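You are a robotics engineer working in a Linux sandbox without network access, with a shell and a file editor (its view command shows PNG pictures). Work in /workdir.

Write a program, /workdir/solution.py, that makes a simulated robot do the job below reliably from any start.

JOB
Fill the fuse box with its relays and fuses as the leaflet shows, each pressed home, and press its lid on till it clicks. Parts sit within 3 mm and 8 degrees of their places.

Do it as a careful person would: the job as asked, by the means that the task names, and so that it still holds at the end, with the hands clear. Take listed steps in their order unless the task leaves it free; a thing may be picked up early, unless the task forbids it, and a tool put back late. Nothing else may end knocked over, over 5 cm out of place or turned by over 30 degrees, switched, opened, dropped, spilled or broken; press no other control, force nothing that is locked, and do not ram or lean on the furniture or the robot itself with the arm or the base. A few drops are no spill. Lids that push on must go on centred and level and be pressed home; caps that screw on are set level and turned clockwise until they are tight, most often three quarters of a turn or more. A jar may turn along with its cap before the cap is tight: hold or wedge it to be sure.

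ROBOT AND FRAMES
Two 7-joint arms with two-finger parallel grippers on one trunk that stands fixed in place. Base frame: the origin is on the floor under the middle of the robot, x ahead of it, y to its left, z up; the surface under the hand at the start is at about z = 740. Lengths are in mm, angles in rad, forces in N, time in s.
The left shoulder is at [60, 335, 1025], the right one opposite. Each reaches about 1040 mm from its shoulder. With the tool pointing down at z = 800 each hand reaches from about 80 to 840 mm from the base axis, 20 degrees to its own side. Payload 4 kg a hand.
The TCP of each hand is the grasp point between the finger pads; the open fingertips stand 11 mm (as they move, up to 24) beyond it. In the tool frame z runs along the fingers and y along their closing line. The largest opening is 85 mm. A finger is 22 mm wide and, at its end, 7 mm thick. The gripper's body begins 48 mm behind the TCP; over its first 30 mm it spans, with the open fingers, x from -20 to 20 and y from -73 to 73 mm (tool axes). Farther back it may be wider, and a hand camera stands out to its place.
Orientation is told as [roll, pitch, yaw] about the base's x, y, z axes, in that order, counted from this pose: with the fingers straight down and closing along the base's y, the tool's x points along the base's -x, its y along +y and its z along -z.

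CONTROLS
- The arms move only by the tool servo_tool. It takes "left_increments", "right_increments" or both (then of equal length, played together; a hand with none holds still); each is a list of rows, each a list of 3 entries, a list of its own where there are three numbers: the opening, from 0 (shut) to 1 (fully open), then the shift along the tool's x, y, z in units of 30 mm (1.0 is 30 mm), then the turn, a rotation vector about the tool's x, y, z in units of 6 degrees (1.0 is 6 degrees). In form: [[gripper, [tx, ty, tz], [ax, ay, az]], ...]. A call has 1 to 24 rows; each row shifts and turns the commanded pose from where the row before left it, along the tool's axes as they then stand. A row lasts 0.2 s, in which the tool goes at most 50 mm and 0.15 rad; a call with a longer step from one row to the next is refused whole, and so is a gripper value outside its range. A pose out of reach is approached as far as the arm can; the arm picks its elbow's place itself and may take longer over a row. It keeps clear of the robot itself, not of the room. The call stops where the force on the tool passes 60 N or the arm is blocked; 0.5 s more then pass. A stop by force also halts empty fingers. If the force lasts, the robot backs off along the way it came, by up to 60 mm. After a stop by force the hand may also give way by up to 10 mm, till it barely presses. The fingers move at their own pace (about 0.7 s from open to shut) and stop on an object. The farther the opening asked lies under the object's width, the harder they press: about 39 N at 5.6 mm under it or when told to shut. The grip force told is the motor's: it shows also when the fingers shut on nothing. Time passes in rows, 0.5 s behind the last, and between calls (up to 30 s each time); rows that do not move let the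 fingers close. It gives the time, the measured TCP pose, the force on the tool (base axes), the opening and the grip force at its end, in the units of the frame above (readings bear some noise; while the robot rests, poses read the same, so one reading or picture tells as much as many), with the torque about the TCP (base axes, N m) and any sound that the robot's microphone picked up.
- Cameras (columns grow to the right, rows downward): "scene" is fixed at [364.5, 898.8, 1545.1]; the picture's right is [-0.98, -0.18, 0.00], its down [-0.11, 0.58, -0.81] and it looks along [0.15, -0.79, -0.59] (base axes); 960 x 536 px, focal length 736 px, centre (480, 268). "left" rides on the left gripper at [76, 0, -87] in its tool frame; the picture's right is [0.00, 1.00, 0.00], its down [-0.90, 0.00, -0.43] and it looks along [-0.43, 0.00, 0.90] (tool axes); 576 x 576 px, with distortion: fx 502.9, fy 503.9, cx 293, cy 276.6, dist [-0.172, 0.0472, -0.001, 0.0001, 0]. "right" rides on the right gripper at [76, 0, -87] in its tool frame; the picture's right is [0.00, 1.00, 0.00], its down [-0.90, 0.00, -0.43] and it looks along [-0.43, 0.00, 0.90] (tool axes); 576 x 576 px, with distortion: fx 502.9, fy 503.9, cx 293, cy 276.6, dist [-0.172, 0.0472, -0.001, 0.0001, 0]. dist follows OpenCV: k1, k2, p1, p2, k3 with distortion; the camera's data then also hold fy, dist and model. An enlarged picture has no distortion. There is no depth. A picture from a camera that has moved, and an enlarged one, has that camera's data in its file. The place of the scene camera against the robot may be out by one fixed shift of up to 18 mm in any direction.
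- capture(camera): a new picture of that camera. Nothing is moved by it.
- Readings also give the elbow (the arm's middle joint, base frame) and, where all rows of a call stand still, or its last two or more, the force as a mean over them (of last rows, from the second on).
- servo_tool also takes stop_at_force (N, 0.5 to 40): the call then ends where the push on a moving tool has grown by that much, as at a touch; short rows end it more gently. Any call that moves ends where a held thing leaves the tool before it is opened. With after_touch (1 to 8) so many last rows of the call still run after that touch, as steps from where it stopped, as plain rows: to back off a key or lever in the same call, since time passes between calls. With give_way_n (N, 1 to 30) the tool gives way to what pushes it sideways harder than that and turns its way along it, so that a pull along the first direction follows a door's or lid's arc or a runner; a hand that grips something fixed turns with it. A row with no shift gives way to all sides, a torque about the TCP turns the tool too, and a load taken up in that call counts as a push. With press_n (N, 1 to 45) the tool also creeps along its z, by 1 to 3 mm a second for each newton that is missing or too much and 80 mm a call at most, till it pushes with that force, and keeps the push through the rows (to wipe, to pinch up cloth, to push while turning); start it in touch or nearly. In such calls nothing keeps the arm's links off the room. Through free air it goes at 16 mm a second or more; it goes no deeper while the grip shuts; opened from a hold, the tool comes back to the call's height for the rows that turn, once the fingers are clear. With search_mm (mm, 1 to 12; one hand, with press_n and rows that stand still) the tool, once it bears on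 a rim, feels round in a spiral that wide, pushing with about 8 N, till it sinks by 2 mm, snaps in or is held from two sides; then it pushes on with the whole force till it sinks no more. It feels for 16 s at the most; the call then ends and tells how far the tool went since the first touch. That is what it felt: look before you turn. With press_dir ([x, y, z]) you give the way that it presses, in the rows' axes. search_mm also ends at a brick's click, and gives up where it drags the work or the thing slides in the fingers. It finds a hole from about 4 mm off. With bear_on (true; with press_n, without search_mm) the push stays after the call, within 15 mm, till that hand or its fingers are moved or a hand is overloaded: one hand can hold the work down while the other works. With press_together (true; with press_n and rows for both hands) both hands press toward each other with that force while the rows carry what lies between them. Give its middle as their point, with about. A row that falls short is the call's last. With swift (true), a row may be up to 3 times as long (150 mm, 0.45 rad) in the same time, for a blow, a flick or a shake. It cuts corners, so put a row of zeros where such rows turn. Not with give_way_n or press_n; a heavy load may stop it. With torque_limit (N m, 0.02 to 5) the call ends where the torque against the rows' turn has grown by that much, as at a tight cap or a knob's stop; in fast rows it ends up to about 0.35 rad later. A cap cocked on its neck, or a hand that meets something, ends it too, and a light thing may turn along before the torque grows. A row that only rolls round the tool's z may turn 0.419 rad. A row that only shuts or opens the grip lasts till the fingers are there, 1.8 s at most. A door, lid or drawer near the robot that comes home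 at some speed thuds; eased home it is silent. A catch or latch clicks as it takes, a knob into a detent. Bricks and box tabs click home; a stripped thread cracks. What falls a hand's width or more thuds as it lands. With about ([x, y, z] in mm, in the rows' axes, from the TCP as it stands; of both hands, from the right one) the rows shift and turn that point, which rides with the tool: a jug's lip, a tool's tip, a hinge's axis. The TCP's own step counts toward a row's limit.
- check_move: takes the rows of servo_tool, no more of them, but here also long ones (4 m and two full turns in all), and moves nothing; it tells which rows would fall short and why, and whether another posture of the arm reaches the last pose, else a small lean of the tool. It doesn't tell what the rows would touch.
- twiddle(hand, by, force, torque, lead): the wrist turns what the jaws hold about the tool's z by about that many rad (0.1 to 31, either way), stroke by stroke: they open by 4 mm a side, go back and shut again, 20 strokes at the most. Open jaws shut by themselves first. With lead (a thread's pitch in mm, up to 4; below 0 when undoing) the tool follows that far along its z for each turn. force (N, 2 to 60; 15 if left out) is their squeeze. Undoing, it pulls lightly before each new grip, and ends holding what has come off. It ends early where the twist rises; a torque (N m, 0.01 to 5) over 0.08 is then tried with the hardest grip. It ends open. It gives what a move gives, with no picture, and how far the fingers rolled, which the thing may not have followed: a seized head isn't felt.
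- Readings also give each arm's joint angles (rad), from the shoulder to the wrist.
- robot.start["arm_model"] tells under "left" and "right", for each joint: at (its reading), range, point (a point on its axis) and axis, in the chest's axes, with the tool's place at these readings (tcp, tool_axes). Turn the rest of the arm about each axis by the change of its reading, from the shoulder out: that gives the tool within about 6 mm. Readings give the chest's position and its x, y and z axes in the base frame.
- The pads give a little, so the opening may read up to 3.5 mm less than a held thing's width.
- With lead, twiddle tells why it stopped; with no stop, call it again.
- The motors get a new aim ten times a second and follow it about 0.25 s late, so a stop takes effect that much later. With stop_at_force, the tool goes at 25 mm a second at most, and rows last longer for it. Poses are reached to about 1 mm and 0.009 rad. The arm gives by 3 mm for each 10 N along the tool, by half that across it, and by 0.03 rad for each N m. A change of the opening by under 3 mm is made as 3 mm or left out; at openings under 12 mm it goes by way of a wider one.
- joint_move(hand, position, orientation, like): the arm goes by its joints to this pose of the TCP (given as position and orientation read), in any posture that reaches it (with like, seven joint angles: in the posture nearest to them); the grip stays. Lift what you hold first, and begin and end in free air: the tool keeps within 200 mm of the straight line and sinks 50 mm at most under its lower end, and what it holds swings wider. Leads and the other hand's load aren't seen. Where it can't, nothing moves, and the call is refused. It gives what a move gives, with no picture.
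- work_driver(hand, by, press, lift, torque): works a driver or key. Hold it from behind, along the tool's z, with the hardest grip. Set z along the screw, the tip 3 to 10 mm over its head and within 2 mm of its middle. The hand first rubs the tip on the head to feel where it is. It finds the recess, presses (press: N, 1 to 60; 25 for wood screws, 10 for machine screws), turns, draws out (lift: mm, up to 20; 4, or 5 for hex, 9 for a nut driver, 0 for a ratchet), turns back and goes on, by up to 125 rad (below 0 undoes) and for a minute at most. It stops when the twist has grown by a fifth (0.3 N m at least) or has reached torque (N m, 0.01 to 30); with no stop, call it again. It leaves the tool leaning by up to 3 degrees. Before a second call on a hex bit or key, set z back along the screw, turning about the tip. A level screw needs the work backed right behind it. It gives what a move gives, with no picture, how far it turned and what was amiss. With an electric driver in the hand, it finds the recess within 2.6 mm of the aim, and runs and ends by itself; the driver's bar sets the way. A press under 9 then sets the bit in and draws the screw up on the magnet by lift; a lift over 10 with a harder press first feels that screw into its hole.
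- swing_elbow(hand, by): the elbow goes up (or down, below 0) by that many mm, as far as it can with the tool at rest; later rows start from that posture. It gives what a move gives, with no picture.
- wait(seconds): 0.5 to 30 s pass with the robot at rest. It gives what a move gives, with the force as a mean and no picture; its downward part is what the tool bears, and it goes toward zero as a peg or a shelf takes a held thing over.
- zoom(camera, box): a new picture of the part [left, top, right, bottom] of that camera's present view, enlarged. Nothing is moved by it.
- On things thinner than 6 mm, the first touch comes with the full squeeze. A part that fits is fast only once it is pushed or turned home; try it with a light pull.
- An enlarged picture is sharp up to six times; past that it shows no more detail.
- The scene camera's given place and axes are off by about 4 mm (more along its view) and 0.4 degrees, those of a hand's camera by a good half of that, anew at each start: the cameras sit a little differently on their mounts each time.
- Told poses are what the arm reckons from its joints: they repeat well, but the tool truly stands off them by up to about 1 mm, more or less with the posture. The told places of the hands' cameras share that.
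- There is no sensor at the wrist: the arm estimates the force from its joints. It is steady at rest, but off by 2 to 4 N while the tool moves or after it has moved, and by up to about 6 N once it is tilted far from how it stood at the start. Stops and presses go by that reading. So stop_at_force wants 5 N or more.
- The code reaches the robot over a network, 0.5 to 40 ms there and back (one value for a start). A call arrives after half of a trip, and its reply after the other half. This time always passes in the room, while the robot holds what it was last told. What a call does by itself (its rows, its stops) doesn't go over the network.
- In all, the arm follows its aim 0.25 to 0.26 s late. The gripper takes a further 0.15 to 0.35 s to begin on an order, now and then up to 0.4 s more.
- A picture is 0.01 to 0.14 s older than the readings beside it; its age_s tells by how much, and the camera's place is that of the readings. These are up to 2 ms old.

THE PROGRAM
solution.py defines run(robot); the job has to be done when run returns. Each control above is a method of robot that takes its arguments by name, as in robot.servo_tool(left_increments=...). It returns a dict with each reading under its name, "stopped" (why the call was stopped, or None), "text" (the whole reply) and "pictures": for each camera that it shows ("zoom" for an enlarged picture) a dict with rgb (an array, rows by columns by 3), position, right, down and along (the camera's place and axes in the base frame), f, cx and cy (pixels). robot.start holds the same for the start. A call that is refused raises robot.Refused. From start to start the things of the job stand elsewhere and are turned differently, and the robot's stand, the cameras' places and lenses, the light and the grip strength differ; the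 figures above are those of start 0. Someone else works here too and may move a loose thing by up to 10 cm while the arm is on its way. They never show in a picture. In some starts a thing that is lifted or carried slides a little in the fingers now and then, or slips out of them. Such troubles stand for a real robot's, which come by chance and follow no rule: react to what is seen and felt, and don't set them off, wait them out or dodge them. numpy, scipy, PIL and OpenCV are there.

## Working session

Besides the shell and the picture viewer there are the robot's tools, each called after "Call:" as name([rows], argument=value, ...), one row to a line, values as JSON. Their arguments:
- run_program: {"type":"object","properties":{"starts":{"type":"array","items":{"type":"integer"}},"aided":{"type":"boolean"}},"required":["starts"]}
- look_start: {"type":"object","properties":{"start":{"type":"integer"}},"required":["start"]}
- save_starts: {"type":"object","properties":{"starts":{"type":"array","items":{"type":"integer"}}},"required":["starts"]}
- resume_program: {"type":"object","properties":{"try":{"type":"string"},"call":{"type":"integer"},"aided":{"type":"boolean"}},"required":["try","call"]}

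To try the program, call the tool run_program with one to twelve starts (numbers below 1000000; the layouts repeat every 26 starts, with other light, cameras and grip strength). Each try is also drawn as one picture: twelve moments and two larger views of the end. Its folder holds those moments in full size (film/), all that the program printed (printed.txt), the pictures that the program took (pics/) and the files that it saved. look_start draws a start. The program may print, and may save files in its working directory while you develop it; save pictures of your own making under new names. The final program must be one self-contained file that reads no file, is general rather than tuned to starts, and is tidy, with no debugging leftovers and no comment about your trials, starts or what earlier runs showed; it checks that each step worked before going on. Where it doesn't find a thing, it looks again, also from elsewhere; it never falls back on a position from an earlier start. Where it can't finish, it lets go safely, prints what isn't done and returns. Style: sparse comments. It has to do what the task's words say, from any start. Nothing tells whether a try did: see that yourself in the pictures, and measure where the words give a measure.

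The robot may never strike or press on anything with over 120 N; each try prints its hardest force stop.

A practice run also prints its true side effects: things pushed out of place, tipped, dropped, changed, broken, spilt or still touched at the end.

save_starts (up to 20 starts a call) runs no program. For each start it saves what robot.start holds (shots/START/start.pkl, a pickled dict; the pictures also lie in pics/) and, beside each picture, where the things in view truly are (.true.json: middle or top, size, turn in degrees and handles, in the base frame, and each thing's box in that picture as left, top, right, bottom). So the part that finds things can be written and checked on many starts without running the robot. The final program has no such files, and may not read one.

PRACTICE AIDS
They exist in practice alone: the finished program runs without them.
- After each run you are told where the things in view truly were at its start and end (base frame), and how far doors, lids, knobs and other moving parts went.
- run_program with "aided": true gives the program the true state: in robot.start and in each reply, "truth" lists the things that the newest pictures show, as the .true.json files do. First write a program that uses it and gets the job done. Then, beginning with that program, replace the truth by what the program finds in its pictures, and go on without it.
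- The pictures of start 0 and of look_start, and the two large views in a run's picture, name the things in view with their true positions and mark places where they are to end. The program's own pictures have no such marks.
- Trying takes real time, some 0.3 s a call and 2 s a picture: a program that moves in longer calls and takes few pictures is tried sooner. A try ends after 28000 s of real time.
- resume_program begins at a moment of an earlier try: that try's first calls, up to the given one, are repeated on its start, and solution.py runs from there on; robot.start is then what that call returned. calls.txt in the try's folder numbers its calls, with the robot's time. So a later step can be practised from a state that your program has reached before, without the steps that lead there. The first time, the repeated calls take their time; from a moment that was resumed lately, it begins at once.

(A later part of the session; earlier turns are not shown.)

Call:
run_program(starts=[104,105,111,113,117,118,119,120,121,123,124,125])

```text
start 104: the program ran to its end; ended at 1561 s after 749 calls; force stops 0; side effects: none; picture: runs/043_start104/film.png
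truly, at the start (base frame, mm): black cube relay middle [742.0, -131.0, 754.0], turned 63.0 degrees; green cube relay middle [737.0, 131.0, 754.0], turned -18.0 degrees; black cube relay middle [717.0, -45.0, 762.0], turned 9.0 degrees; grey cube relay middle [663.0, 78.0, 772.0], turned -90.0 degrees; blue slim relay middle [738.0, -226.0, 748.0], turned 87.0 degrees; brown slim relay middle [711.0, 21.0, 756.0], turned 9.0 degrees; large orange fuse middle [604.0, 58.0, 765.0], turned -90.0 degrees; large red fuse middle [496.0, 154.0, 752.0], turned 34.0 degrees; large green fuse middle [600.0, 177.0, 749.0], turned 114.0 degrees; small red fuse middle [590.0, -59.0, 751.0], turned -79.0 degrees; small blue fuse middle [506.0, 93.0, 751.0], turned -137.0 degrees; small yellow fuse middle [519.0, -58.0, 751.0], turned -31.0 degrees; small white fuse middle [541.0, 187.0, 743.0], turned 141.0 degrees; small red fuse middle [482.0, -138.0, 743.0], turned -96.0 degrees; small purple fuse middle [450.0, -9.0, 743.0], turned 81.0 degrees; small blue fuse middle [486.0, -112.0, 746.0], turned 140.0 degrees
truly, at the end (base frame, mm): green cube relay middle [643.0, -168.0, 791.0], turned -91.0 degrees; black cube relay middle [643.0, -212.0, 791.0], turned -90.0 degrees; grey cube relay middle [643.0, -256.0, 791.0], turned -90.0 degrees; blue slim relay middle [600.0, -114.0, 791.0], turned -90.0 degrees; brown slim relay middle [600.0, -266.0, 791.0], turned -90.0 degrees; large orange fuse middle [600.0, -149.0, 784.0], turned 90.0 degrees; large red fuse middle [600.0, -189.0, 784.0], turned 90.0 degrees; large green fuse middle [600.0, -229.0, 784.0], turned -90.0 degrees; small red fuse middle [561.0, -215.0, 784.0], turned -90.0 degrees; small blue fuse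 middle [561.0, -265.0, 784.0], turned 90.0 degrees; small yellow fuse middle [561.0, -165.0, 784.0], turned 90.0 degrees; small white fuse middle [561.0, -190.0, 784.0], turned 90.0 degrees; small red fuse middle [561.0, -115.0, 784.0], turned 90.0 degrees; small purple fuse middle [560.0, -240.0, 784.0], turned 90.0 degrees; small blue fuse middle [561.0, -140.0, 784.0], turned 90.0 degrees; fuse box lid middle [600.0, -190.0, 802.0], turned -90.0 degrees

start 105: the program ran to its end; ended at 1848 s after 901 calls; force stops 0; side effects: none; picture: runs/043_start105/film.png
truly, at the start (base frame, mm): black cube relay middle [796.0, 13.0, 754.0], turned 1.0 degrees; green cube relay middle [784.0, 221.0, 756.0], turned 11.0 degrees; black cube relay middle [796.0, 98.0, 754.0], turned -167.0 degrees; grey cube relay middle [779.0, 270.0, 758.0], turned 13.0 degrees; blue slim relay middle [758.0, -48.0, 756.0], turned 24.0 degrees; brown slim relay middle [655.0, 116.0, 772.0], turned -90.0 degrees; large orange fuse middle [538.0, 211.0, 750.0], turned 140.0 degrees; large red fuse middle [678.0, 292.0, 744.0], turned 48.0 degrees; large green fuse middle [654.0, 196.0, 765.0], turned -90.0 degrees; small red fuse middle [556.0, 164.0, 751.0], turned 26.0 degrees; small blue fuse middle [496.0, 185.0, 743.0], turned -130.0 degrees; small yellow fuse middle [525.0, -10.0, 743.0], turned -166.0 degrees; small white fuse middle [512.0, 123.0, 743.0], turned 34.0 degrees; small red fuse middle [646.0, 41.0, 751.0], turned 79.0 degrees; small purple fuse middle [633.0, 281.0, 743.0], turned 163.0 degrees; small blue fuse middle [527.0, 146.0, 743.0], turned -161.0 degrees
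truly, at the end (base frame, mm): green cube relay middle [693.0, -67.0, 791.0], turned -91.0 degrees; grey cube relay middle [693.0, -155.0, 791.0], turned -90.0 degrees; brown slim relay middle [650.0, -165.0, 791.0], turned -90.0 degrees; large orange fuse middle [650.0, -49.0, 784.0], turned 90.0 degrees; large red fuse middle [650.0, -89.0, 784.0], turned -90.0 degrees; large green fuse middle [650.0, -130.0, 784.0], turned 90.0 degrees; small red fuse middle [611.0, -114.0, 784.0], turned 90.0 degrees; small blue fuse middle [611.0, -39.0, 784.0], turned 90.0 degrees; small white fuse middle [611.0, -89.0, 784.0], turned -90.0 degrees; small purple fuse middle [611.0, -139.0, 784.0], turned -90.0 degrees; small blue fuse middle [611.0, -164.0, 784.0], turned 90.0 degrees; fuse box lid middle [650.0, -89.0, 802.0], turned -90.0 degrees; return label middle [650.0, 660.0, 815.0], turned -90.0 degrees; label feeder middle [676.0, 660.0, 777.0], turned -90.0 degrees; open fuse box middle [656.0, -89.0, 766.0], turned -90.0 degrees

start 111: the program ran to its end; ended at 1906 s after 902 calls; force stops 0; side effects: none; picture: runs/043_start111/film.png
truly, at the start (base frame, mm): black cube relay middle [712.0, 50.0, 762.0], turned 14.0 degrees; green cube relay middle [722.0, 171.0, 760.0], turned 0.0 degrees; black cube relay middle [748.0, -70.0, 754.0], turned 34.0 degrees; grey cube relay middle [718.0, 248.0, 762.0], turned -18.0 degrees; blue slim relay middle [707.0, -21.0, 756.0], turned 5.0 degrees; brown slim relay middle [730.0, 95.0, 748.0], turned 100.0 degrees; large orange fuse middle [495.0, 108.0, 754.0], turned -93.0 degrees; large red fuse middle [473.0, 218.0, 746.0], turned 53.0 degrees; large green fuse middle [635.0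, 279.0, 747.0], turned -136.0 degrees; small red fuse middle [503.0, 242.0, 751.0], turned -99.0 degrees; small blue fuse middle [551.0, 281.0, 743.0], turned 167.0 degrees; small yellow fuse middle [479.0, -43.0, 743.0], turned -99.0 degrees; small white fuse middle [474.0, 137.0, 743.0], turned -43.0 degrees; small red fuse middle [468.0, -25.0, 743.0], turned 93.0 degrees; small purple fuse middle [590.0, 279.0, 743.0], turned -74.0 degrees; small blue fuse middle [506.0, 294.0, 743.0], turned 59.0 degrees
truly, at the end (base frame, mm): green cube relay middle [642.0, -68.0, 791.0], turned -91.0 degrees; grey cube relay middle [642.0, -156.0, 791.0], turned -90.0 degrees; brown slim relay middle [599.0, -166.0, 791.0], turned -90.0 degrees; large red fuse middle [599.0, -90.0, 784.0], turned -90.0 degrees; large green fuse middle [599.0, -130.0, 784.0], turned 90.0 degrees; small red fuse middle [560.0, -115.0, 784.0], turned 90.0 degrees; small blue fuse middle [560.0, -165.0, 784.0], turned -90.0 degrees; small purple fuse middle [560.0, -140.0, 784.0], turned 90.0 degrees; small blue fuse middle [559.0, -40.0, 784.0], turned 90.0 degrees; fuse box lid middle [599.0, -90.0, 802.0], turned -90.0 degrees; return label middle [600.0, 660.0, 815.0], turned -90.0 degrees; label feeder middle [626.0, 660.0, 777.0], turned -90.0 degrees; open fuse box middle [605.0, -90.0, 766.0], turned -90.0 degrees; blue t-shirt middle [758.0, -592.0, 784.0], its own corners (two of the hem, then the upper outer ends) [[750.0, -498.0, 743.0], [777.0, -602.0, 742.0], [629.0, -511.0, 752.0], [817.0, -523.0, 741.0]], the middle of its top edge [726.0, -702.0, 744.0], 12% lying open

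start 113: the program ran to its end; ended at 1624 s after 822 calls; force stops 0; side effects: none; picture: runs/043_start113/film.png
truly, at the start (base frame, mm): black cube relay middle [740.0, 98.0, 754.0], turned 16.0 degrees; green cube relay middle [730.0, 214.0, 756.0], turned 16.0 degrees; black cube relay middle [737.0, -63.0, 754.0], turned 97.0 degrees; grey cube relay middle [660.0, 279.0, 756.0], turned 87.0 degrees; blue slim relay middle [741.0, -19.0, 748.0], turned 92.0 degrees; brown slim relay middle [700.0, 123.0, 756.0], turned -86.0 degrees; large orange fuse middle [525.0, 274.0, 750.0], turned -101.0 degrees; large red fuse middle [581.0, 281.0, 748.0], turned -45.0 degrees; large green fuse middle [394.0, 70.0, 744.0], turned 36.0 degrees; small red fuse middle [449.0, 45.0, 743.0], turned -145.0 degrees; small blue fuse middle [626.0, 282.0, 743.0], turned 61.0 degrees; small yellow fuse middle [467.0, 235.0, 743.0], turned -64.0 degrees; small white fuse middle [453.0, 267.0, 743.0], turned -39.0 degrees; small red fuse middle [504.0, 180.0, 751.0], turned -144.0 degrees; small purple fuse middle [510.0, 138.0, 751.0], turned 25.0 degrees; small blue fuse middle [466.0, 76.0, 743.0], turned -143.0 degrees
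truly, at the end (base frame, mm): black cube relay middle [642.0, -24.0, 791.0], turned -90.0 degrees; green cube relay middle [642.0, -68.0, 791.0], turned -90.0 degrees; grey cube relay middle [642.0, -156.0, 791.0], turned -89.0 degrees; blue slim relay middle [599.0, -14.0, 791.0], turned -90.0 degrees; brown slim relay middle [599.0, -166.0, 791.0], turned -90.0 degrees; large orange fuse middle [599.0, -50.0, 784.0], turned -90.0 degrees; large red fuse middle [599.0, -89.0, 784.0], turned -90.0 degrees; large green fuse middle [599.0, -129.0, 784.0], turned 90.0 degrees; small red fuse middle [560.0, -15.0, 784.0], turned 90.0 degrees; small blue fuse middle [561.0, -165.0, 784.0], turned 90.0 degrees; small yellow fuse middle [560.0, -65.0, 784.0], turned -90.0 degrees; small white fuse middle [560.0, -90.0, 784.0], turned 90.0 degrees; small red fuse middle [561.0, -115.0, 784.0], turned 90.0 degrees; small purple fuse middle [560.0, -140.0, 784.0], turned -90.0 degrees; small blue fuse middle [560.0, -40.0, 784.0], turned 90.0 degrees; fuse box lid middle [599.0, -90.0, 802.0], turned -90.0 degrees

start 117: the program ran to its end; ended at 1546 s after 755 calls; force stops 0; side effects: none; picture: runs/043_start117/film.png
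truly, at the start (base frame, mm): black cube relay middle [761.0, -16.0, 762.0], turned 15.0 degrees; green cube relay middle [775.0, 216.0, 759.0], turned 28.0 degrees; black cube relay middle [713.0, 28.0, 772.0], turned -90.0 degrees; grey cube relay middle [713.0, 128.0, 772.0], turned -90.0 degrees; blue slim relay middle [805.0, -95.0, 748.0], turned 17.0 degrees; brown slim relay middle [769.0, 29.0, 754.0], turned 0.0 degrees; large orange fuse middle [560.0, -5.0, 752.0], turned 140.0 degrees; large red fuse middle [552.0, 197.0, 752.0], turned -42.0 degrees; large green fuse middle [390.0, 94.0, 744.0], turned -6.0 degrees; small red fuse middle [504.0, 201.0, 743.0], turned -108.0 degrees; small blue fuse middle [511.0, 93.0, 743.0], turned 41.0 degrees; small yellow fuse middle [518.0, -11.0, 743.0], turned -74.0 degrees; small white fuse middle [520.0, 39.0, 743.0], turned 5.0 degrees; small red fuse middle [529.0, -48.0, 743.0], turned -115.0 degrees; small purple fuse middle [650.0, 26.0, 768.0], turned -138.0 degrees; small blue fuse middle [557.0, 115.0, 751.0], turned -140.0 degrees
truly, at the end (base frame, mm): black cube relay middle [693.0, -162.0, 791.0], turned -90.0 degrees; green cube relay middle [692.0, -118.0, 791.0], turned -90.0 degrees; black cube relay middle [692.0, -74.0, 791.0], turned -90.0 degrees; grey cube relay middle [693.0, -206.0, 791.0], turned -89.0 degrees; large red fuse middle [649.0, -141.0, 784.0], turned 90.0 degrees; large green fuse middle [650.0, -179.0, 784.0], turned -90.0 degrees; small red fuse middle [610.0, -65.0, 784.0], turned 90.0 degrees; small blue fuse middle [610.0, -90.0, 784.0], turned 90.0 degrees; small white fuse middle [610.0, -140.0, 784.0], turned 90.0 degrees; small purple fuse middle [611.0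, -190.0, 784.0], turned -90.0 degrees; small blue fuse middle [611.0, -215.0, 784.0], turned 90.0 degrees; fuse box lid middle [649.0, -140.0, 802.0], turned -90.0 degrees; return label middle [650.0, 610.0, 815.0], turned -90.0 degrees; label feeder middle [676.0, 610.0, 777.0], turned -90.0 degrees; open fuse box middle [655.0, -140.0, 766.0], turned -90.0 degrees

start 118: the program ran to its end; ended at 1628 s after 810 calls; force stops 0; side effects: none; picture: runs/043_start118/film.png
truly, at the start (base frame, mm): black cube relay middle [663.0, -22.0, 772.0], turned -90.0 degrees; green cube relay middle [725.0, 59.0, 759.0], turned 0.0 degrees; black cube relay middle [742.0, -116.0, 754.0], turned -106.0 degrees; grey cube relay middle [663.0, 28.0, 772.0], turned -90.0 degrees; blue slim relay middle [727.0, -349.0, 751.0], turned -20.0 degrees; brown slim relay middle [710.0, -230.0, 756.0], turned 4.0 degrees; large orange fuse middle [511.0, -108.0, 752.0], turned -157.0 degrees; large red fuse middle [630.0, 131.0, 748.0], turned 31.0 degrees; large green fuse middle [434.0, -99.0, 744.0], turned -84.0 degrees; small red fuse middle [590.0, -114.0, 751.0], turned -53.0 degrees; small blue fuse middle [500.0, -174.0, 751.0], turned 177.0 degrees; small yellow fuse middle [588.0, 121.0, 746.0], turned 108.0 degrees; small white fuse middle [501.0, -74.0, 751.0], turned -155.0 degrees; small red fuse middle [492.0, 24.0, 749.0], turned -180.0 degrees; small purple fuse middle [473.0, -6.0, 743.0], turned 55.0 degrees; small blue fuse middle [458.0, 121.0, 743.0], turned -37.0 degrees
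truly, at the end (base frame, mm): black cube relay middle [643.0, -262.0, 791.0], turned -90.0 degrees; green cube relay middle [643.0, -218.0, 791.0], turned -89.0 degrees; grey cube relay middle [643.0, -306.0, 791.0], turned -90.0 degrees; large orange fuse middle [600.0, -199.0, 784.0], turned -90.0 degrees; large red fuse middle [600.0, -239.0, 784.0], turned -90.0 degrees; large green fuse middle [600.0, -280.0, 784.0], turned 90.0 degrees; small red fuse middle [561.0, -165.0, 784.0], turned 90.0 degrees; small yellow fuse middle [561.0, -215.0, 784.0], turned 90.0 degrees; small white fuse middle [561.0, -240.0, 784.0], turned 90.0 degrees; small red fuse middle [561.0, -265.0, 784.0], turned 90.0 degrees; small purple fuse middle [560.0, -290.0, 784.0], turned 90.0 degrees; small blue fuse middle [561.0, -190.0, 784.0], turned -90.0 degrees; fuse box lid middle [600.0, -240.0, 802.0], turned -90.0 degrees; return label middle [600.0, 510.0, 815.0], turned -90.0 degrees; label feeder middle [626.0, 510.0, 777.0], turned -90.0 degrees; open fuse box middle [606.0, -240.0, 766.0], turned -90.0 degrees

start 119: the program ran to its end; ended at 1807 s after 865 calls; force stops 0; side effects: none; picture: runs/043_start119/film.png
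truly, at the start (base frame, mm): black cube relay middle [663.0, 128.0, 772.0], turned -90.0 degrees; green cube relay middle [681.0, 279.0, 758.0], turned 79.0 degrees; black cube relay middle [752.0, -36.0, 754.0], turned 115.0 degrees; grey cube relay middle [729.0, 210.0, 759.0], turned -15.0 degrees; blue slim relay middle [751.0, 132.0, 748.0], turned 31.0 degrees; brown slim relay middle [728.0, -107.0, 748.0], turned 74.0 degrees; large orange fuse middle [490.0, 191.0, 747.0], turned -90.0 degrees; large red fuse middle [505.0, 147.0, 752.0], turned 160.0 degrees; large green fuse middle [523.0, 36.0, 752.0], turned 11.0 degrees; small red fuse middle [562.0, 271.0, 747.0], turned 90.0 degrees; small blue fuse middle [448.0, 102.0, 743.0], turned -121.0 degrees; small yellow fuse middle [453.0, 160.0, 743.0], turned -36.0 degrees; small white fuse middle [477.0, -19.0, 743.0], turned 172.0 degrees; small red fuse middle [477.0, 44.0, 743.0], turned 173.0 degrees; small purple fuse middle [491.0, 247.0, 749.0], turned 180.0 degrees; small blue fuse middle [604.0, 277.0, 743.0], turned -147.0 degrees
truly, at the end (base frame, mm): black cube relay middle [642.0, -112.0, 791.0], turned -89.0 degrees; green cube relay middle [642.0, -68.0, 791.0], turned -91.0 degrees; blue slim relay middle [599.0, -14.0, 791.0], turned -90.0 degrees; large orange fuse middle [599.0, -50.0, 784.0], turned 90.0 degrees; large red fuse middle [599.0, -90.0, 784.0], turned -90.0 degrees; small red fuse middle [561.0, -115.0, 784.0], turned 90.0 degrees; small yellow fuse middle [561.0, -65.0, 784.0], turned -90.0 degrees; small purple fuse middle [560.0, -140.0, 784.0], turned 90.0 degrees; small blue fuse middle [561.0, -165.0, 784.0], turned 90.0 degrees; fuse box lid middle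 [599.0, -90.0, 802.0], turned -90.0 degrees; label feeder middle [626.0, 660.0, 777.0], turned -90.0 degrees; open fuse box middle [605.0, -90.0, 766.0], turned -90.0 degrees; blue t-shirt middle [758.0, -592.0, 784.0], its own corners (two of the hem, then the upper outer ends) [[750.0, -498.0, 743.0], [777.0, -602.0, 742.0], [629.0, -511.0, 752.0], [817.0, -523.0, 741.0]], the middle of its top edge [726.0, -702.0, 744.0], 12% lying open

start 120: the program ran to its end; ended at 1732 s after 835 calls; force stops 0; side effects: none; picture: runs/043_start120/film.png
truly, at the start (base frame, mm): black cube relay middle [791.0, -26.0, 754.0], turned 57.0 degrees; green cube relay middle [713.0, 128.0, 772.0], turned -90.0 degrees; black cube relay middle [794.0, 30.0, 754.0], turned 10.0 degrees; grey cube relay middle [763.0, 110.0, 762.0], turned -20.0 degrees; blue slim relay middle [655.0, -24.0, 772.0], turned -90.0 degrees; brown slim relay middle [795.0, -122.0, 748.0], turned -146.0 degrees; large orange fuse middle [476.0, -152.0, 744.0], turned 125.0 degrees; large red fuse middle [553.0, 47.0, 752.0], turned 31.0 degrees; large green fuse middle [490.0, -67.0, 744.0], turned 57.0 degrees; small red fuse middle [555.0, -27.0, 751.0], turned -108.0 degrees; small blue fuse middle [647.0, -68.0, 751.0], turned 142.0 degrees; small yellow fuse middle [589.0, 179.0, 743.0], turned 54.0 degrees; small white fuse middle [547.0, 177.0, 743.0], turned -115.0 degrees; small red fuse middle [535.0, 16.0, 743.0], turned -69.0 degrees; small purple fuse middle [501.0, 66.0, 743.0], turned -93.0 degrees; small blue fuse middle [652.0, 184.0, 743.0], turned -143.0 degrees
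truly, at the end (base frame, mm): black cube relay middle [692.0, -124.0, 791.0], turned -90.0 degrees; green cube relay middle [692.0, -168.0, 791.0], turned -90.0 degrees; black cube relay middle [692.0, -212.0, 791.0], turned -91.0 degrees; grey cube relay middle [693.0, -256.0, 791.0], turned -89.0 degrees; large red fuse middle [649.0, -189.0, 784.0], turned -90.0 degrees; large green fuse middle [649.0, -230.0, 784.0], turned 90.0 degrees; small red fuse middle [610.0, -215.0, 784.0], turned 90.0 degrees; small blue fuse middle [610.0, -265.0, 784.0], turned -90.0 degrees; small yellow fuse middle [610.0, -165.0, 784.0], turned 90.0 degrees; small white fuse middle [610.0, -190.0, 784.0], turned -90.0 degrees; small red fuse middle [611.0, -115.0, 784.0], turned -90.0 degrees; small purple fuse middle [610.0, -240.0, 784.0], turned 90.0 degrees; small blue fuse middle [611.0, -140.0, 784.0], turned -90.0 degrees; fuse box lid middle [649.0, -190.0, 802.0], turned -90.0 degrees; return label middle [650.0, 560.0, 815.0], turned -90.0 degrees; label feeder middle [676.0, 560.0, 777.0], turned -90.0 degrees

start 121: the program ran to its end; ended at 2084 s after 964 calls; force stops 0; side effects: none; picture: runs/043_start121/film.png
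truly, at the start (base frame, mm): black cube relay middle [663.0, 78.0, 772.0], turned -90.0 degrees; green cube relay middle [711.0, 190.0, 762.0], turned 26.0 degrees; black cube relay middle [716.0, 41.0, 762.0], turned -12.0 degrees; grey cube relay middle [703.0, 121.0, 762.0], turned -7.0 degrees; blue slim relay middle [722.0, -73.0, 754.0], turned 0.0 degrees; brown slim relay middle [731.0, 81.0, 748.0], turned 105.0 degrees; large orange fuse middle [495.0, 152.0, 752.0], turned 125.0 degrees; large red fuse middle [477.0, -34.0, 748.0], turned 142.0 degrees; large green fuse middle [498.0, 60.0, 752.0], turned 135.0 degrees; small red fuse middle [502.0, 94.0, 751.0], turned -126.0 degrees; small blue fuse middle [649.0, 240.0, 743.0], turned 144.0 degrees; small yellow fuse middle [576.0, -10.0, 751.0], turned 164.0 degrees; small white fuse middle [521.0, -8.0, 751.0], turned -168.0 degrees; small red fuse middle [513.0, -95.0, 751.0], turned 10.0 degrees; small purple fuse middle [513.0, 235.0, 743.0], turned -95.0 degrees; small blue fuse middle [470.0, 224.0, 743.0], turned 12.0 degrees
truly, at the end (base frame, mm): black cube relay middle [642.0, -74.0, 791.0], turned -90.0 degrees; green cube relay middle [642.0, -118.0, 791.0], turned -91.0 degrees; black cube relay middle [643.0, -162.0, 791.0], turned -90.0 degrees; grey cube relay middle [643.0, -205.0, 791.0], turned -90.0 degrees; blue slim relay middle [599.0, -64.0, 791.0], turned -90.0 degrees; brown slim relay middle [600.0, -216.0, 791.0], turned -90.0 degrees; large orange fuse middle [599.0, -100.0, 784.0], turned -90.0 degrees; large red fuse middle [600.0, -139.0, 784.0], turned -90.0 degrees; large green fuse middle [600.0, -179.0, 784.0], turned -90.0 degrees; small red fuse middle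 [560.0, -165.0, 784.0], turned 90.0 degrees; small blue fuse middle [560.0, -215.0, 784.0], turned 90.0 degrees; small yellow fuse middle [561.0, -115.0, 784.0], turned 90.0 degrees; small white fuse middle [560.0, -140.0, 784.0], turned 90.0 degrees; small red fuse middle [560.0, -65.0, 784.0], turned 90.0 degrees; small purple fuse middle [561.0, -190.0, 784.0], turned -90.0 degrees; small blue fuse middle [470.0, 224.0, 743.0], turned 12.0 degrees
Not done: blue small fuse, black lid

start 123: the program ran to its end; ended at 1655 s after 807 calls; force stops 0; side effects: none; picture: runs/043_start123/film.png
truly, at the start (base frame, mm): black cube relay middle [735.0, 24.0, 758.0], turned -5.0 degrees; green cube relay middle [705.0, 180.0, 762.0], turned 4.0 degrees; black cube relay middle [649.0, -282.0, 762.0], turned 18.0 degrees; grey cube relay middle [663.0, 128.0, 772.0], turned -90.0 degrees; blue slim relay middle [707.0, 77.0, 756.0], turned -88.0 degrees; brown slim relay middle [742.0, -47.0, 748.0], turned -179.0 degrees; large orange fuse middle [394.0, 84.0, 744.0], turned 51.0 degrees; large red fuse middle [373.0, 201.0, 744.0], turned 178.0 degrees; large green fuse middle [481.0, 60.0, 748.0], turned -37.0 degrees; small red fuse middle [494.0, -13.0, 751.0], turned -174.0 degrees; small blue fuse middle [604.0, 107.0, 757.0], turned 0.0 degrees; small yellow fuse middle [481.0, -81.0, 749.0], turned -39.0 degrees; small white fuse middle [397.0, 233.0, 743.0], turned -109.0 degrees; small red fuse middle [547.0, 20.0, 765.0], turned -90.0 degrees; small purple fuse middle [539.0, 244.0, 743.0], turned -87.0 degrees; small blue fuse middle [491.0, 160.0, 748.0], turned -180.0 degrees
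truly, at the end (base frame, mm): green cube relay middle [642.0, -117.0, 791.0], turned -90.0 degrees; grey cube relay middle [643.0, -205.0, 791.0], turned -90.0 degrees; blue slim relay middle [599.0, -63.0, 791.0], turned -90.0 degrees; brown slim relay middle [600.0, -215.0, 792.0], turned -90.0 degrees; large orange fuse middle [599.0, -99.0, 784.0], turned 90.0 degrees; large red fuse middle [599.0, -140.0, 784.0], turned -90.0 degrees; large green fuse middle [599.0, -179.0, 784.0], turned -90.0 degrees; small blue fuse middle [561.0, -90.0, 784.0], turned 90.0 degrees; small white fuse middle [561.0, -140.0, 784.0], turned 90.0 degrees; small red fuse middle [560.0, -165.0, 784.0], turned 90.0 degrees; small purple fuse middle [561.0, -190.0, 784.0], turned -90.0 degrees; small blue fuse middle [561.0, -215.0, 784.0], turned -90.0 degrees; fuse box lid middle [599.0, -139.0, 802.0], turned -90.0 degrees; return label middle [600.0, 610.0, 815.0], turned -90.0 degrees; label feeder middle [626.0, 610.0, 777.0], turned -90.0 degrees; open fuse box middle [605.0, -139.0, 766.0], turned -90.0 degrees

start 124: the program ran to its end; ended at 1661 s after 817 calls; force stops 0; side effects: none; picture: runs/043_start124/film.png
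truly, at the start (base frame, mm): black cube relay middle [745.0, -282.0, 754.0], turned -9.0 degrees; green cube relay middle [663.0, 128.0, 772.0], turned -90.0 degrees; black cube relay middle [754.0, -45.0, 754.0], turned 141.0 degrees; grey cube relay middle [733.0, 106.0, 758.0], turned 0.0 degrees; blue slim relay middle [605.0, -24.0, 772.0], turned -90.0 degrees; brown slim relay middle [751.0, -131.0, 748.0], turned 9.0 degrees; large orange fuse middle [350.0, 49.0, 744.0], turned 43.0 degrees; large red fuse middle [496.0, -129.0, 752.0], turned 14.0 degrees; large green fuse middle [513.0, -63.0, 752.0], turned -17.0 degrees; small red fuse middle [513.0, 30.0, 751.0], turned 82.0 degrees; small blue fuse middle [495.0, 0.0, 751.0], turned 162.0 degrees; small yellow fuse middle [501.0, 61.0, 751.0], turned 139.0 degrees; small white fuse middle [470.0, 11.0, 743.0], turned 16.0 degrees; small red fuse middle [468.0, -50.0, 743.0], turned -154.0 degrees; small purple fuse middle [459.0, -119.0, 743.0], turned -85.0 degrees; small blue fuse middle [614.0, 178.0, 743.0], turned 5.0 degrees
truly, at the end (base frame, mm): green cube relay middle [642.0, -168.0, 791.0], turned -90.0 degrees; black cube relay middle [642.0, -212.0, 791.0], turned -91.0 degrees; grey cube relay middle [642.0, -256.0, 791.0], turned -90.0 degrees; blue slim relay middle [599.0, -114.0, 791.0], turned -90.0 degrees; large orange fuse middle [599.0, -150.0, 784.0], turned 90.0 degrees; large red fuse middle [599.0, -190.0, 784.0], turned 90.0 degrees; large green fuse middle [599.0, -230.0, 784.0], turned -90.0 degrees; small red fuse middle [561.0, -215.0, 784.0], turned 90.0 degrees; small blue fuse middle [560.0, -265.0, 784.0], turned -90.0 degrees; small yellow fuse middle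 [560.0, -165.0, 784.0], turned 90.0 degrees; small white fuse middle [561.0, -190.0, 784.0], turned -90.0 degrees; small red fuse middle [560.0, -115.0, 784.0], turned 90.0 degrees; small purple fuse middle [561.0, -240.0, 784.0], turned 90.0 degrees; small blue fuse middle [560.0, -140.0, 784.0], turned -90.0 degrees; fuse box lid middle [599.0, -190.0, 802.0], turned -90.0 degrees; return label middle [600.0, 560.0, 815.0], turned -90.0 degrees

start 125: the program ran to its end; ended at 1928 s after 886 calls; force stops 0; side effects: none; picture: runs/043_start125/film.png
truly, at the start (base frame, mm): black cube relay middle [804.0, -20.0, 754.0], turned 114.0 degrees; green cube relay middle [713.0, 228.0, 772.0], turned -90.0 degrees; black cube relay middle [792.0, 32.0, 754.0], turned -141.0 degrees; grey cube relay middle [768.0, 150.0, 762.0], turned 16.0 degrees; blue slim relay middle [652.0, 32.0, 756.0], turned -64.0 degrees; brown slim relay middle [778.0, -121.0, 751.0], turned 0.0 degrees; large orange fuse middle [552.0, 210.0, 752.0], turned 90.0 degrees; large red fuse middle [648.0, 278.0, 748.0], turned 131.0 degrees; large green fuse middle [550.0, 272.0, 750.0], turned 85.0 degrees; small red fuse middle [553.0, 154.0, 751.0], turned 75.0 degrees; small blue fuse middle [516.0, 40.0, 743.0], turned -59.0 degrees; small yellow fuse middle [509.0, 281.0, 743.0], turned -107.0 degrees; small white fuse middle [531.0, 114.0, 743.0], turned -102.0 degrees; small red fuse middle [534.0, -5.0, 745.0], turned 138.0 degrees; small purple fuse middle [605.0, 287.0, 743.0], turned 40.0 degrees; small blue fuse middle [555.0, 65.0, 751.0], turned 36.0 degrees
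truly, at the end (base frame, mm): black cube relay middle [692.0, -112.0, 791.0], turned -90.0 degrees; green cube relay middle [691.0, -68.0, 792.0], turned -90.0 degrees; black cube relay middle [692.0, -24.0, 791.0], turned -89.0 degrees; grey cube relay middle [692.0, -156.0, 791.0], turned -90.0 degrees; blue slim relay middle [649.0, -14.0, 791.0], turned -90.0 degrees; brown slim relay middle [649.0, -166.0, 791.0], turned -90.0 degrees; large orange fuse middle [649.0, -50.0, 784.0], turned 90.0 degrees; large red fuse middle [649.0, -90.0, 784.0], turned -90.0 degrees; large green fuse middle [649.0, -130.0, 784.0], turned -90.0 degrees; small red fuse middle [610.0, -115.0, 784.0], turned 90.0 degrees; small blue fuse middle [611.0, -40.0, 784.0], turned 90.0 degrees; small yellow fuse middle [610.0, -65.0, 784.0], turned -90.0 degrees; small white fuse middle [609.0, -90.0, 784.0], turned 90.0 degrees; small red fuse middle [610.0, -15.0, 784.0], turned 90.0 degrees; small purple fuse middle [609.0, -140.0, 784.0], turned -90.0 degrees; small blue fuse middle [555.0, 65.0, 751.0], turned 35.0 degrees
Not done: blue small fuse, black lid
```

```bash
cd /workdir; cat /tmp/mem.txt | tail -3; ls runs | tail -15; ls runs/043_start121; grep -n -E "^found|^blue small|TROUBLE|candidates" runs/043_start121/debug.txt | cut -c1-260 | head -60
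```

```text
3579
3588
3588
042_start89
042_start90
042_start96
043_start104
043_start105
043_start111
043_start113
043_start117
043_start118
043_start119
043_start120
043_start121
043_start123
043_start124
043_start125
calls.pkl
calls.txt
crops0.jpg
crops1.jpg
crops2.jpg
debug.txt
film
film.png
pics
printed.txt
snaps.pkl
solution.py
3:    candidates [([668.0, -372.0, 769.0], 0.75)]
5:found [('black cube relay', [663.0, 79.0, 778.0], 0.56), ('dark green cube relay', [707.0, 194.0, 762.0], 0.58), ('black cube relay', [713.0, 36.0, 762.0], 0.48), ('grey cube relay', [702.0, 127.0, 762.0], 0.54), ('blue slim relay', [725.0, -69.0, 752.0], 0.
165:blue small fuse [651.08 237.67 742.66] t 1020.5
196:  TROUBLE the red small fuse has slipped out of the fingers 1217.9 
197:    candidates [([514.0, 8.0, 754.0], 0.52), ([601.0, -134.0, 796.0], 0.21), ([601.0, -144.0, 796.0], 0.21), ([539.0, -63.0, 790.0], 0.02), ([539.0, -163.0, 790.0], 0.0)]
204:  TROUBLE the red small fuse does not come along 1281.6 
207:    candidates [([516.0, -0.0, 750.0], 0.82), ([477.0, 15.0, 789.0], 0.42), (None, 0.0), (None, 0.0), (None, 0.0)]
213:  TROUBLE the red small fuse has slipped out of the fingers 1317.5 
214:    candidates [([502.0, 98.0, 751.0], 0.1), ([535.0, -61.0, 790.0], -0.08), ([501.0, -91.0, 744.0], -0.56), ([501.0, -94.0, 744.0], -0.58), ([501.0, -92.0, 744.0], -0.63)]
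216:    candidates []
217:    candidates [([471.0, 96.0, 788.0], -0.32)]
218:    candidates [([601.0, -134.0, 795.0], 0.24), ([601.0, -144.0, 795.0], 0.23), ([502.0, 97.0, 753.0], 0.12), ([538.0, -66.0, 790.0], 0.06), ([538.0, -163.0, 790.0], 0.04)]
219:    candidates [([502.0, 98.0, 751.0], 0.15), (None, 0.0), (None, 0.0), (None, 0.0), (None, 0.0)]
220:    candidates [([348.0, -363.0, 743.0], 0.82)]
272:  TROUBLE the red small fuse has slipped out of the fingers 1821.2 
273:    candidates [([601.0, -133.0, 796.0], 0.23), ([601.0, -144.0, 796.0], 0.22), ([559.0, -65.0, 789.0], 0.2), ([538.0, -64.0, 790.0], -0.01), ([538.0, -166.0, 790.0], -0.02)]
274:    candidates [([560.0, -65.0, 789.0], 0.29), ([601.0, -144.0, 796.0], 0.21), ([601.0, -134.0, 796.0], 0.19), ([538.0, -67.0, 789.0], 0.06), ([538.0, -163.0, 790.0], 0.03)]
275:    candidates [([372.0, 62.0, 742.0], 0.76)]
291:blue small fuse [662.89 128.68 757.59] t 2000.0
294:    candidates [([662.0, 129.0, 797.0], 0.01), ([633.0, 103.0, 745.0], -0.3), ([634.0, 104.0, 744.0], -0.31), ([633.0, 99.0, 745.0], -0.31), ([632.0, 108.0, 742.0], -0.32)]
295:  TROUBLE the blue small fuse is no longer where it was 2013.0 
296:    candidates [([662.0, 129.0, 758.0], 0.9), ([662.0, 78.0, 758.0], 0.84), ([607.0, 151.0, 760.0], 0.18), ([661.0, 175.0, 767.0], 0.04), ([661.0, 32.0, 767.0], 0.0)]
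301:  TROUBLE there is no room to take the blue small fuse 2052.4 
302:  TROUBLE there is no room to take the blue small fuse 2052.4 
303:  TROUBLE there is no room to take the blue small fuse 2052.4 
304:  TROUBLE there is no room to take the blue small fuse 2052.4 
305:  TROUBLE there is no room to take the blue small fuse 2052.4 
306:  TROUBLE there is no room to take the blue small fuse 2052.4 
307:  TROUBLE there is no room to take the blue small fuse 2052.4 
308:blue small fuse [665.01 129.8  750.68] t 2052.4
311:  TROUBLE there is no room to take the blue small fuse 2062.6 
312:  TROUBLE there is no room to take the blue small fuse 2062.6 
313:  TROUBLE there is no room to take the blue small fuse 2062.6 
314:  TROUBLE there is no room to take the blue small fuse 2062.6 
315:  TROUBLE there is no room to take the blue small fuse 2062.6 
316:  TROUBLE there is no room to take the blue small fuse 2062.6 
317:  TROUBLE there is no room to take the blue small fuse 2062.6 
318:  TROUBLE there is no room to take the blue small fuse 2062.6 
319:blue small fuse [664.06 129.74 750.81] t 2062.6
322:  TROUBLE there is no room to take the blue small fuse 2072.7 
323:  TROUBLE there is no room to take the blue small fuse 2072.7 
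324:  TROUBLE there is no room to take the blue small fuse 2072.7 
325:  TROUBLE there is no room to take the blue small fuse 2072.7 
326:  TROUBLE there is no room to take the blue small fuse 2072.7 
327:  TROUBLE there is no room to take the blue small fuse 2072.7 
328:  TROUBLE there is no room to take the blue small fuse 2072.7 
329:  TROUBLE there is no room to take the blue small fuse 2072.7 
```

```bash
cd /workdir; grep -n -E "^found|^blue small|TROUBLE|candidates" runs/043_start125/debug.txt | cut -c1-260 | head -60; wc -l src/*
```

```text
5:    candidates [([688.0, -314.0, 770.0], 0.69)]
7:found [('black cube relay', [796.0, 35.0, 754.0], 0.6), ('dark green cube relay', [714.0, 227.0, 778.0], 0.67), ('black cube relay', [806.0, -25.0, 754.0], 0.57), ('grey cube relay', [764.0, 147.0, 762.0], 0.5), ('blue slim relay', [651.0, 36.0, 756.0], 0.44
53:    candidates [([764.0, 147.0, 762.0], 0.47), ([727.0, 175.0, 740.0], -0.1), ([727.0, 175.0, 740.0], -0.11), ([727.0, 176.0, 741.0], -0.12), ([727.0, 176.0, 739.0], -0.12)]
71:    candidates [([651.0, 36.0, 756.0], 0.48), ([658.0, 5.0, 797.0], 0.02), ([620.0, 1.0, 739.0], -0.31), ([618.0, -1.0, 743.0], -0.34), ([617.0, -1.0, 742.0], -0.34)]
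83:  TROUBLE the blue slim relay has slipped out of the fingers 488.5 
84:    candidates [([479.0, -39.0, 747.0], 0.62), ([559.0, 63.0, 758.0], -0.23), ([519.0, 37.0, 750.0], -0.38), ([597.0, -45.0, 792.0], -0.4), ([556.0, -134.0, 734.0], -0.64)]
87:    candidates [(None, 0.0), ([439.0, -74.0, 764.0], -0.0), ([439.0, -77.0, 764.0], -0.0), ([441.0, -69.0, 792.0], -0.19), ([441.0, -67.0, 797.0], -0.19)]
92:    candidates [([445.0, -126.0, 748.0], 0.71), ([554.0, 66.0, 761.0], -0.21), ([598.0, -171.0, 792.0], -0.37), ([517.0, 41.0, 750.0], -0.37), ([588.0, -38.0, 798.0], -0.39)]
189:    candidates [([602.0, 284.0, 743.0], 0.68), (None, 0.0), (None, 0.0), (None, 0.0), (None, 0.0)]
201:  TROUBLE the purple small fuse has slipped out of the fingers 1213.1 
202:    candidates [([467.0, -159.0, 742.0], 0.76), ([587.0, -138.0, 790.0], -0.06), ([551.0, -181.0, 744.0], -0.54), ([551.0, -177.0, 743.0], -0.58), ([551.0, -173.0, 743.0], -0.59)]
226:  TROUBLE the red small fuse has slipped out of the fingers 1406.9 
227:    candidates [([416.0, -25.0, 742.0], 0.69), ([530.0, -4.0, 742.0], 0.33), ([552.0, -100.0, 741.0], -0.9), ([552.0, -106.0, 741.0], -0.91), ([552.0, -103.0, 742.0], -0.93)]
243:blue small fuse [515.3   42.33 742.84] t 1537.0
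296:blue small fuse [713.7  177.31 756.33] t 1888.2
299:  TROUBLE there is no room to take the blue small fuse 1905.6 
300:  TROUBLE there is no room to take the blue small fuse 1905.6 
301:  TROUBLE there is no room to take the blue small fuse 1905.6 
302:  TROUBLE there is no room to take the blue small fuse 1905.6 
303:  TROUBLE there is no room to take the blue small fuse 1905.6 
304:  TROUBLE there is no room to take the blue small fuse 1905.6 
305:  TROUBLE there is no room to take the blue small fuse 1905.6 
306:  TROUBLE there is no room to take the blue small fuse 1905.6 
307:blue small fuse [714.21 175.02 750.72] t 1905.6
310:  TROUBLE there is no room to take the blue small fuse 1914.1 
311:  TROUBLE there is no room to take the blue small fuse 1914.1 
312:  TROUBLE there is no room to take the blue small fuse 1914.1 
313:  TROUBLE there is no room to take the blue small fuse 1914.1 
314:  TROUBLE there is no room to take the blue small fuse 1914.1 
315:  TROUBLE there is no room to take the blue small fuse 1914.1 
316:  TROUBLE there is no room to take the blue small fuse 1914.1 
317:  TROUBLE there is no room to take the blue small fuse 1914.1 
318:blue small fuse [714.12 175.73 750.58] t 1914.1
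321:  TROUBLE there is no room to take the blue small fuse 1922.5 
322:  TROUBLE there is no room to take the blue small fuse 1922.5 
323:  TROUBLE there is no room to take the blue small fuse 1922.5 
324:  TROUBLE there is no room to take the blue small fuse 1922.5 
325:  TROUBLE there is no room to take the blue small fuse 1922.5 
326:  TROUBLE there is no room to take the blue small fuse 1922.5 
327:  TROUBLE there is no room to take the blue small fuse 1922.5 
328:  TROUBLE there is no room to take the blue small fuse 1922.5 
   156 src/a_geometry.py
   250 src/b_arm.py
   110 src/c_view.py
   130 src/d_box.py
   314 src/e_parts.py
   269 src/f_scene.py
   244 src/g_plan.py
   599 src/h_job.py
  2072 total
```

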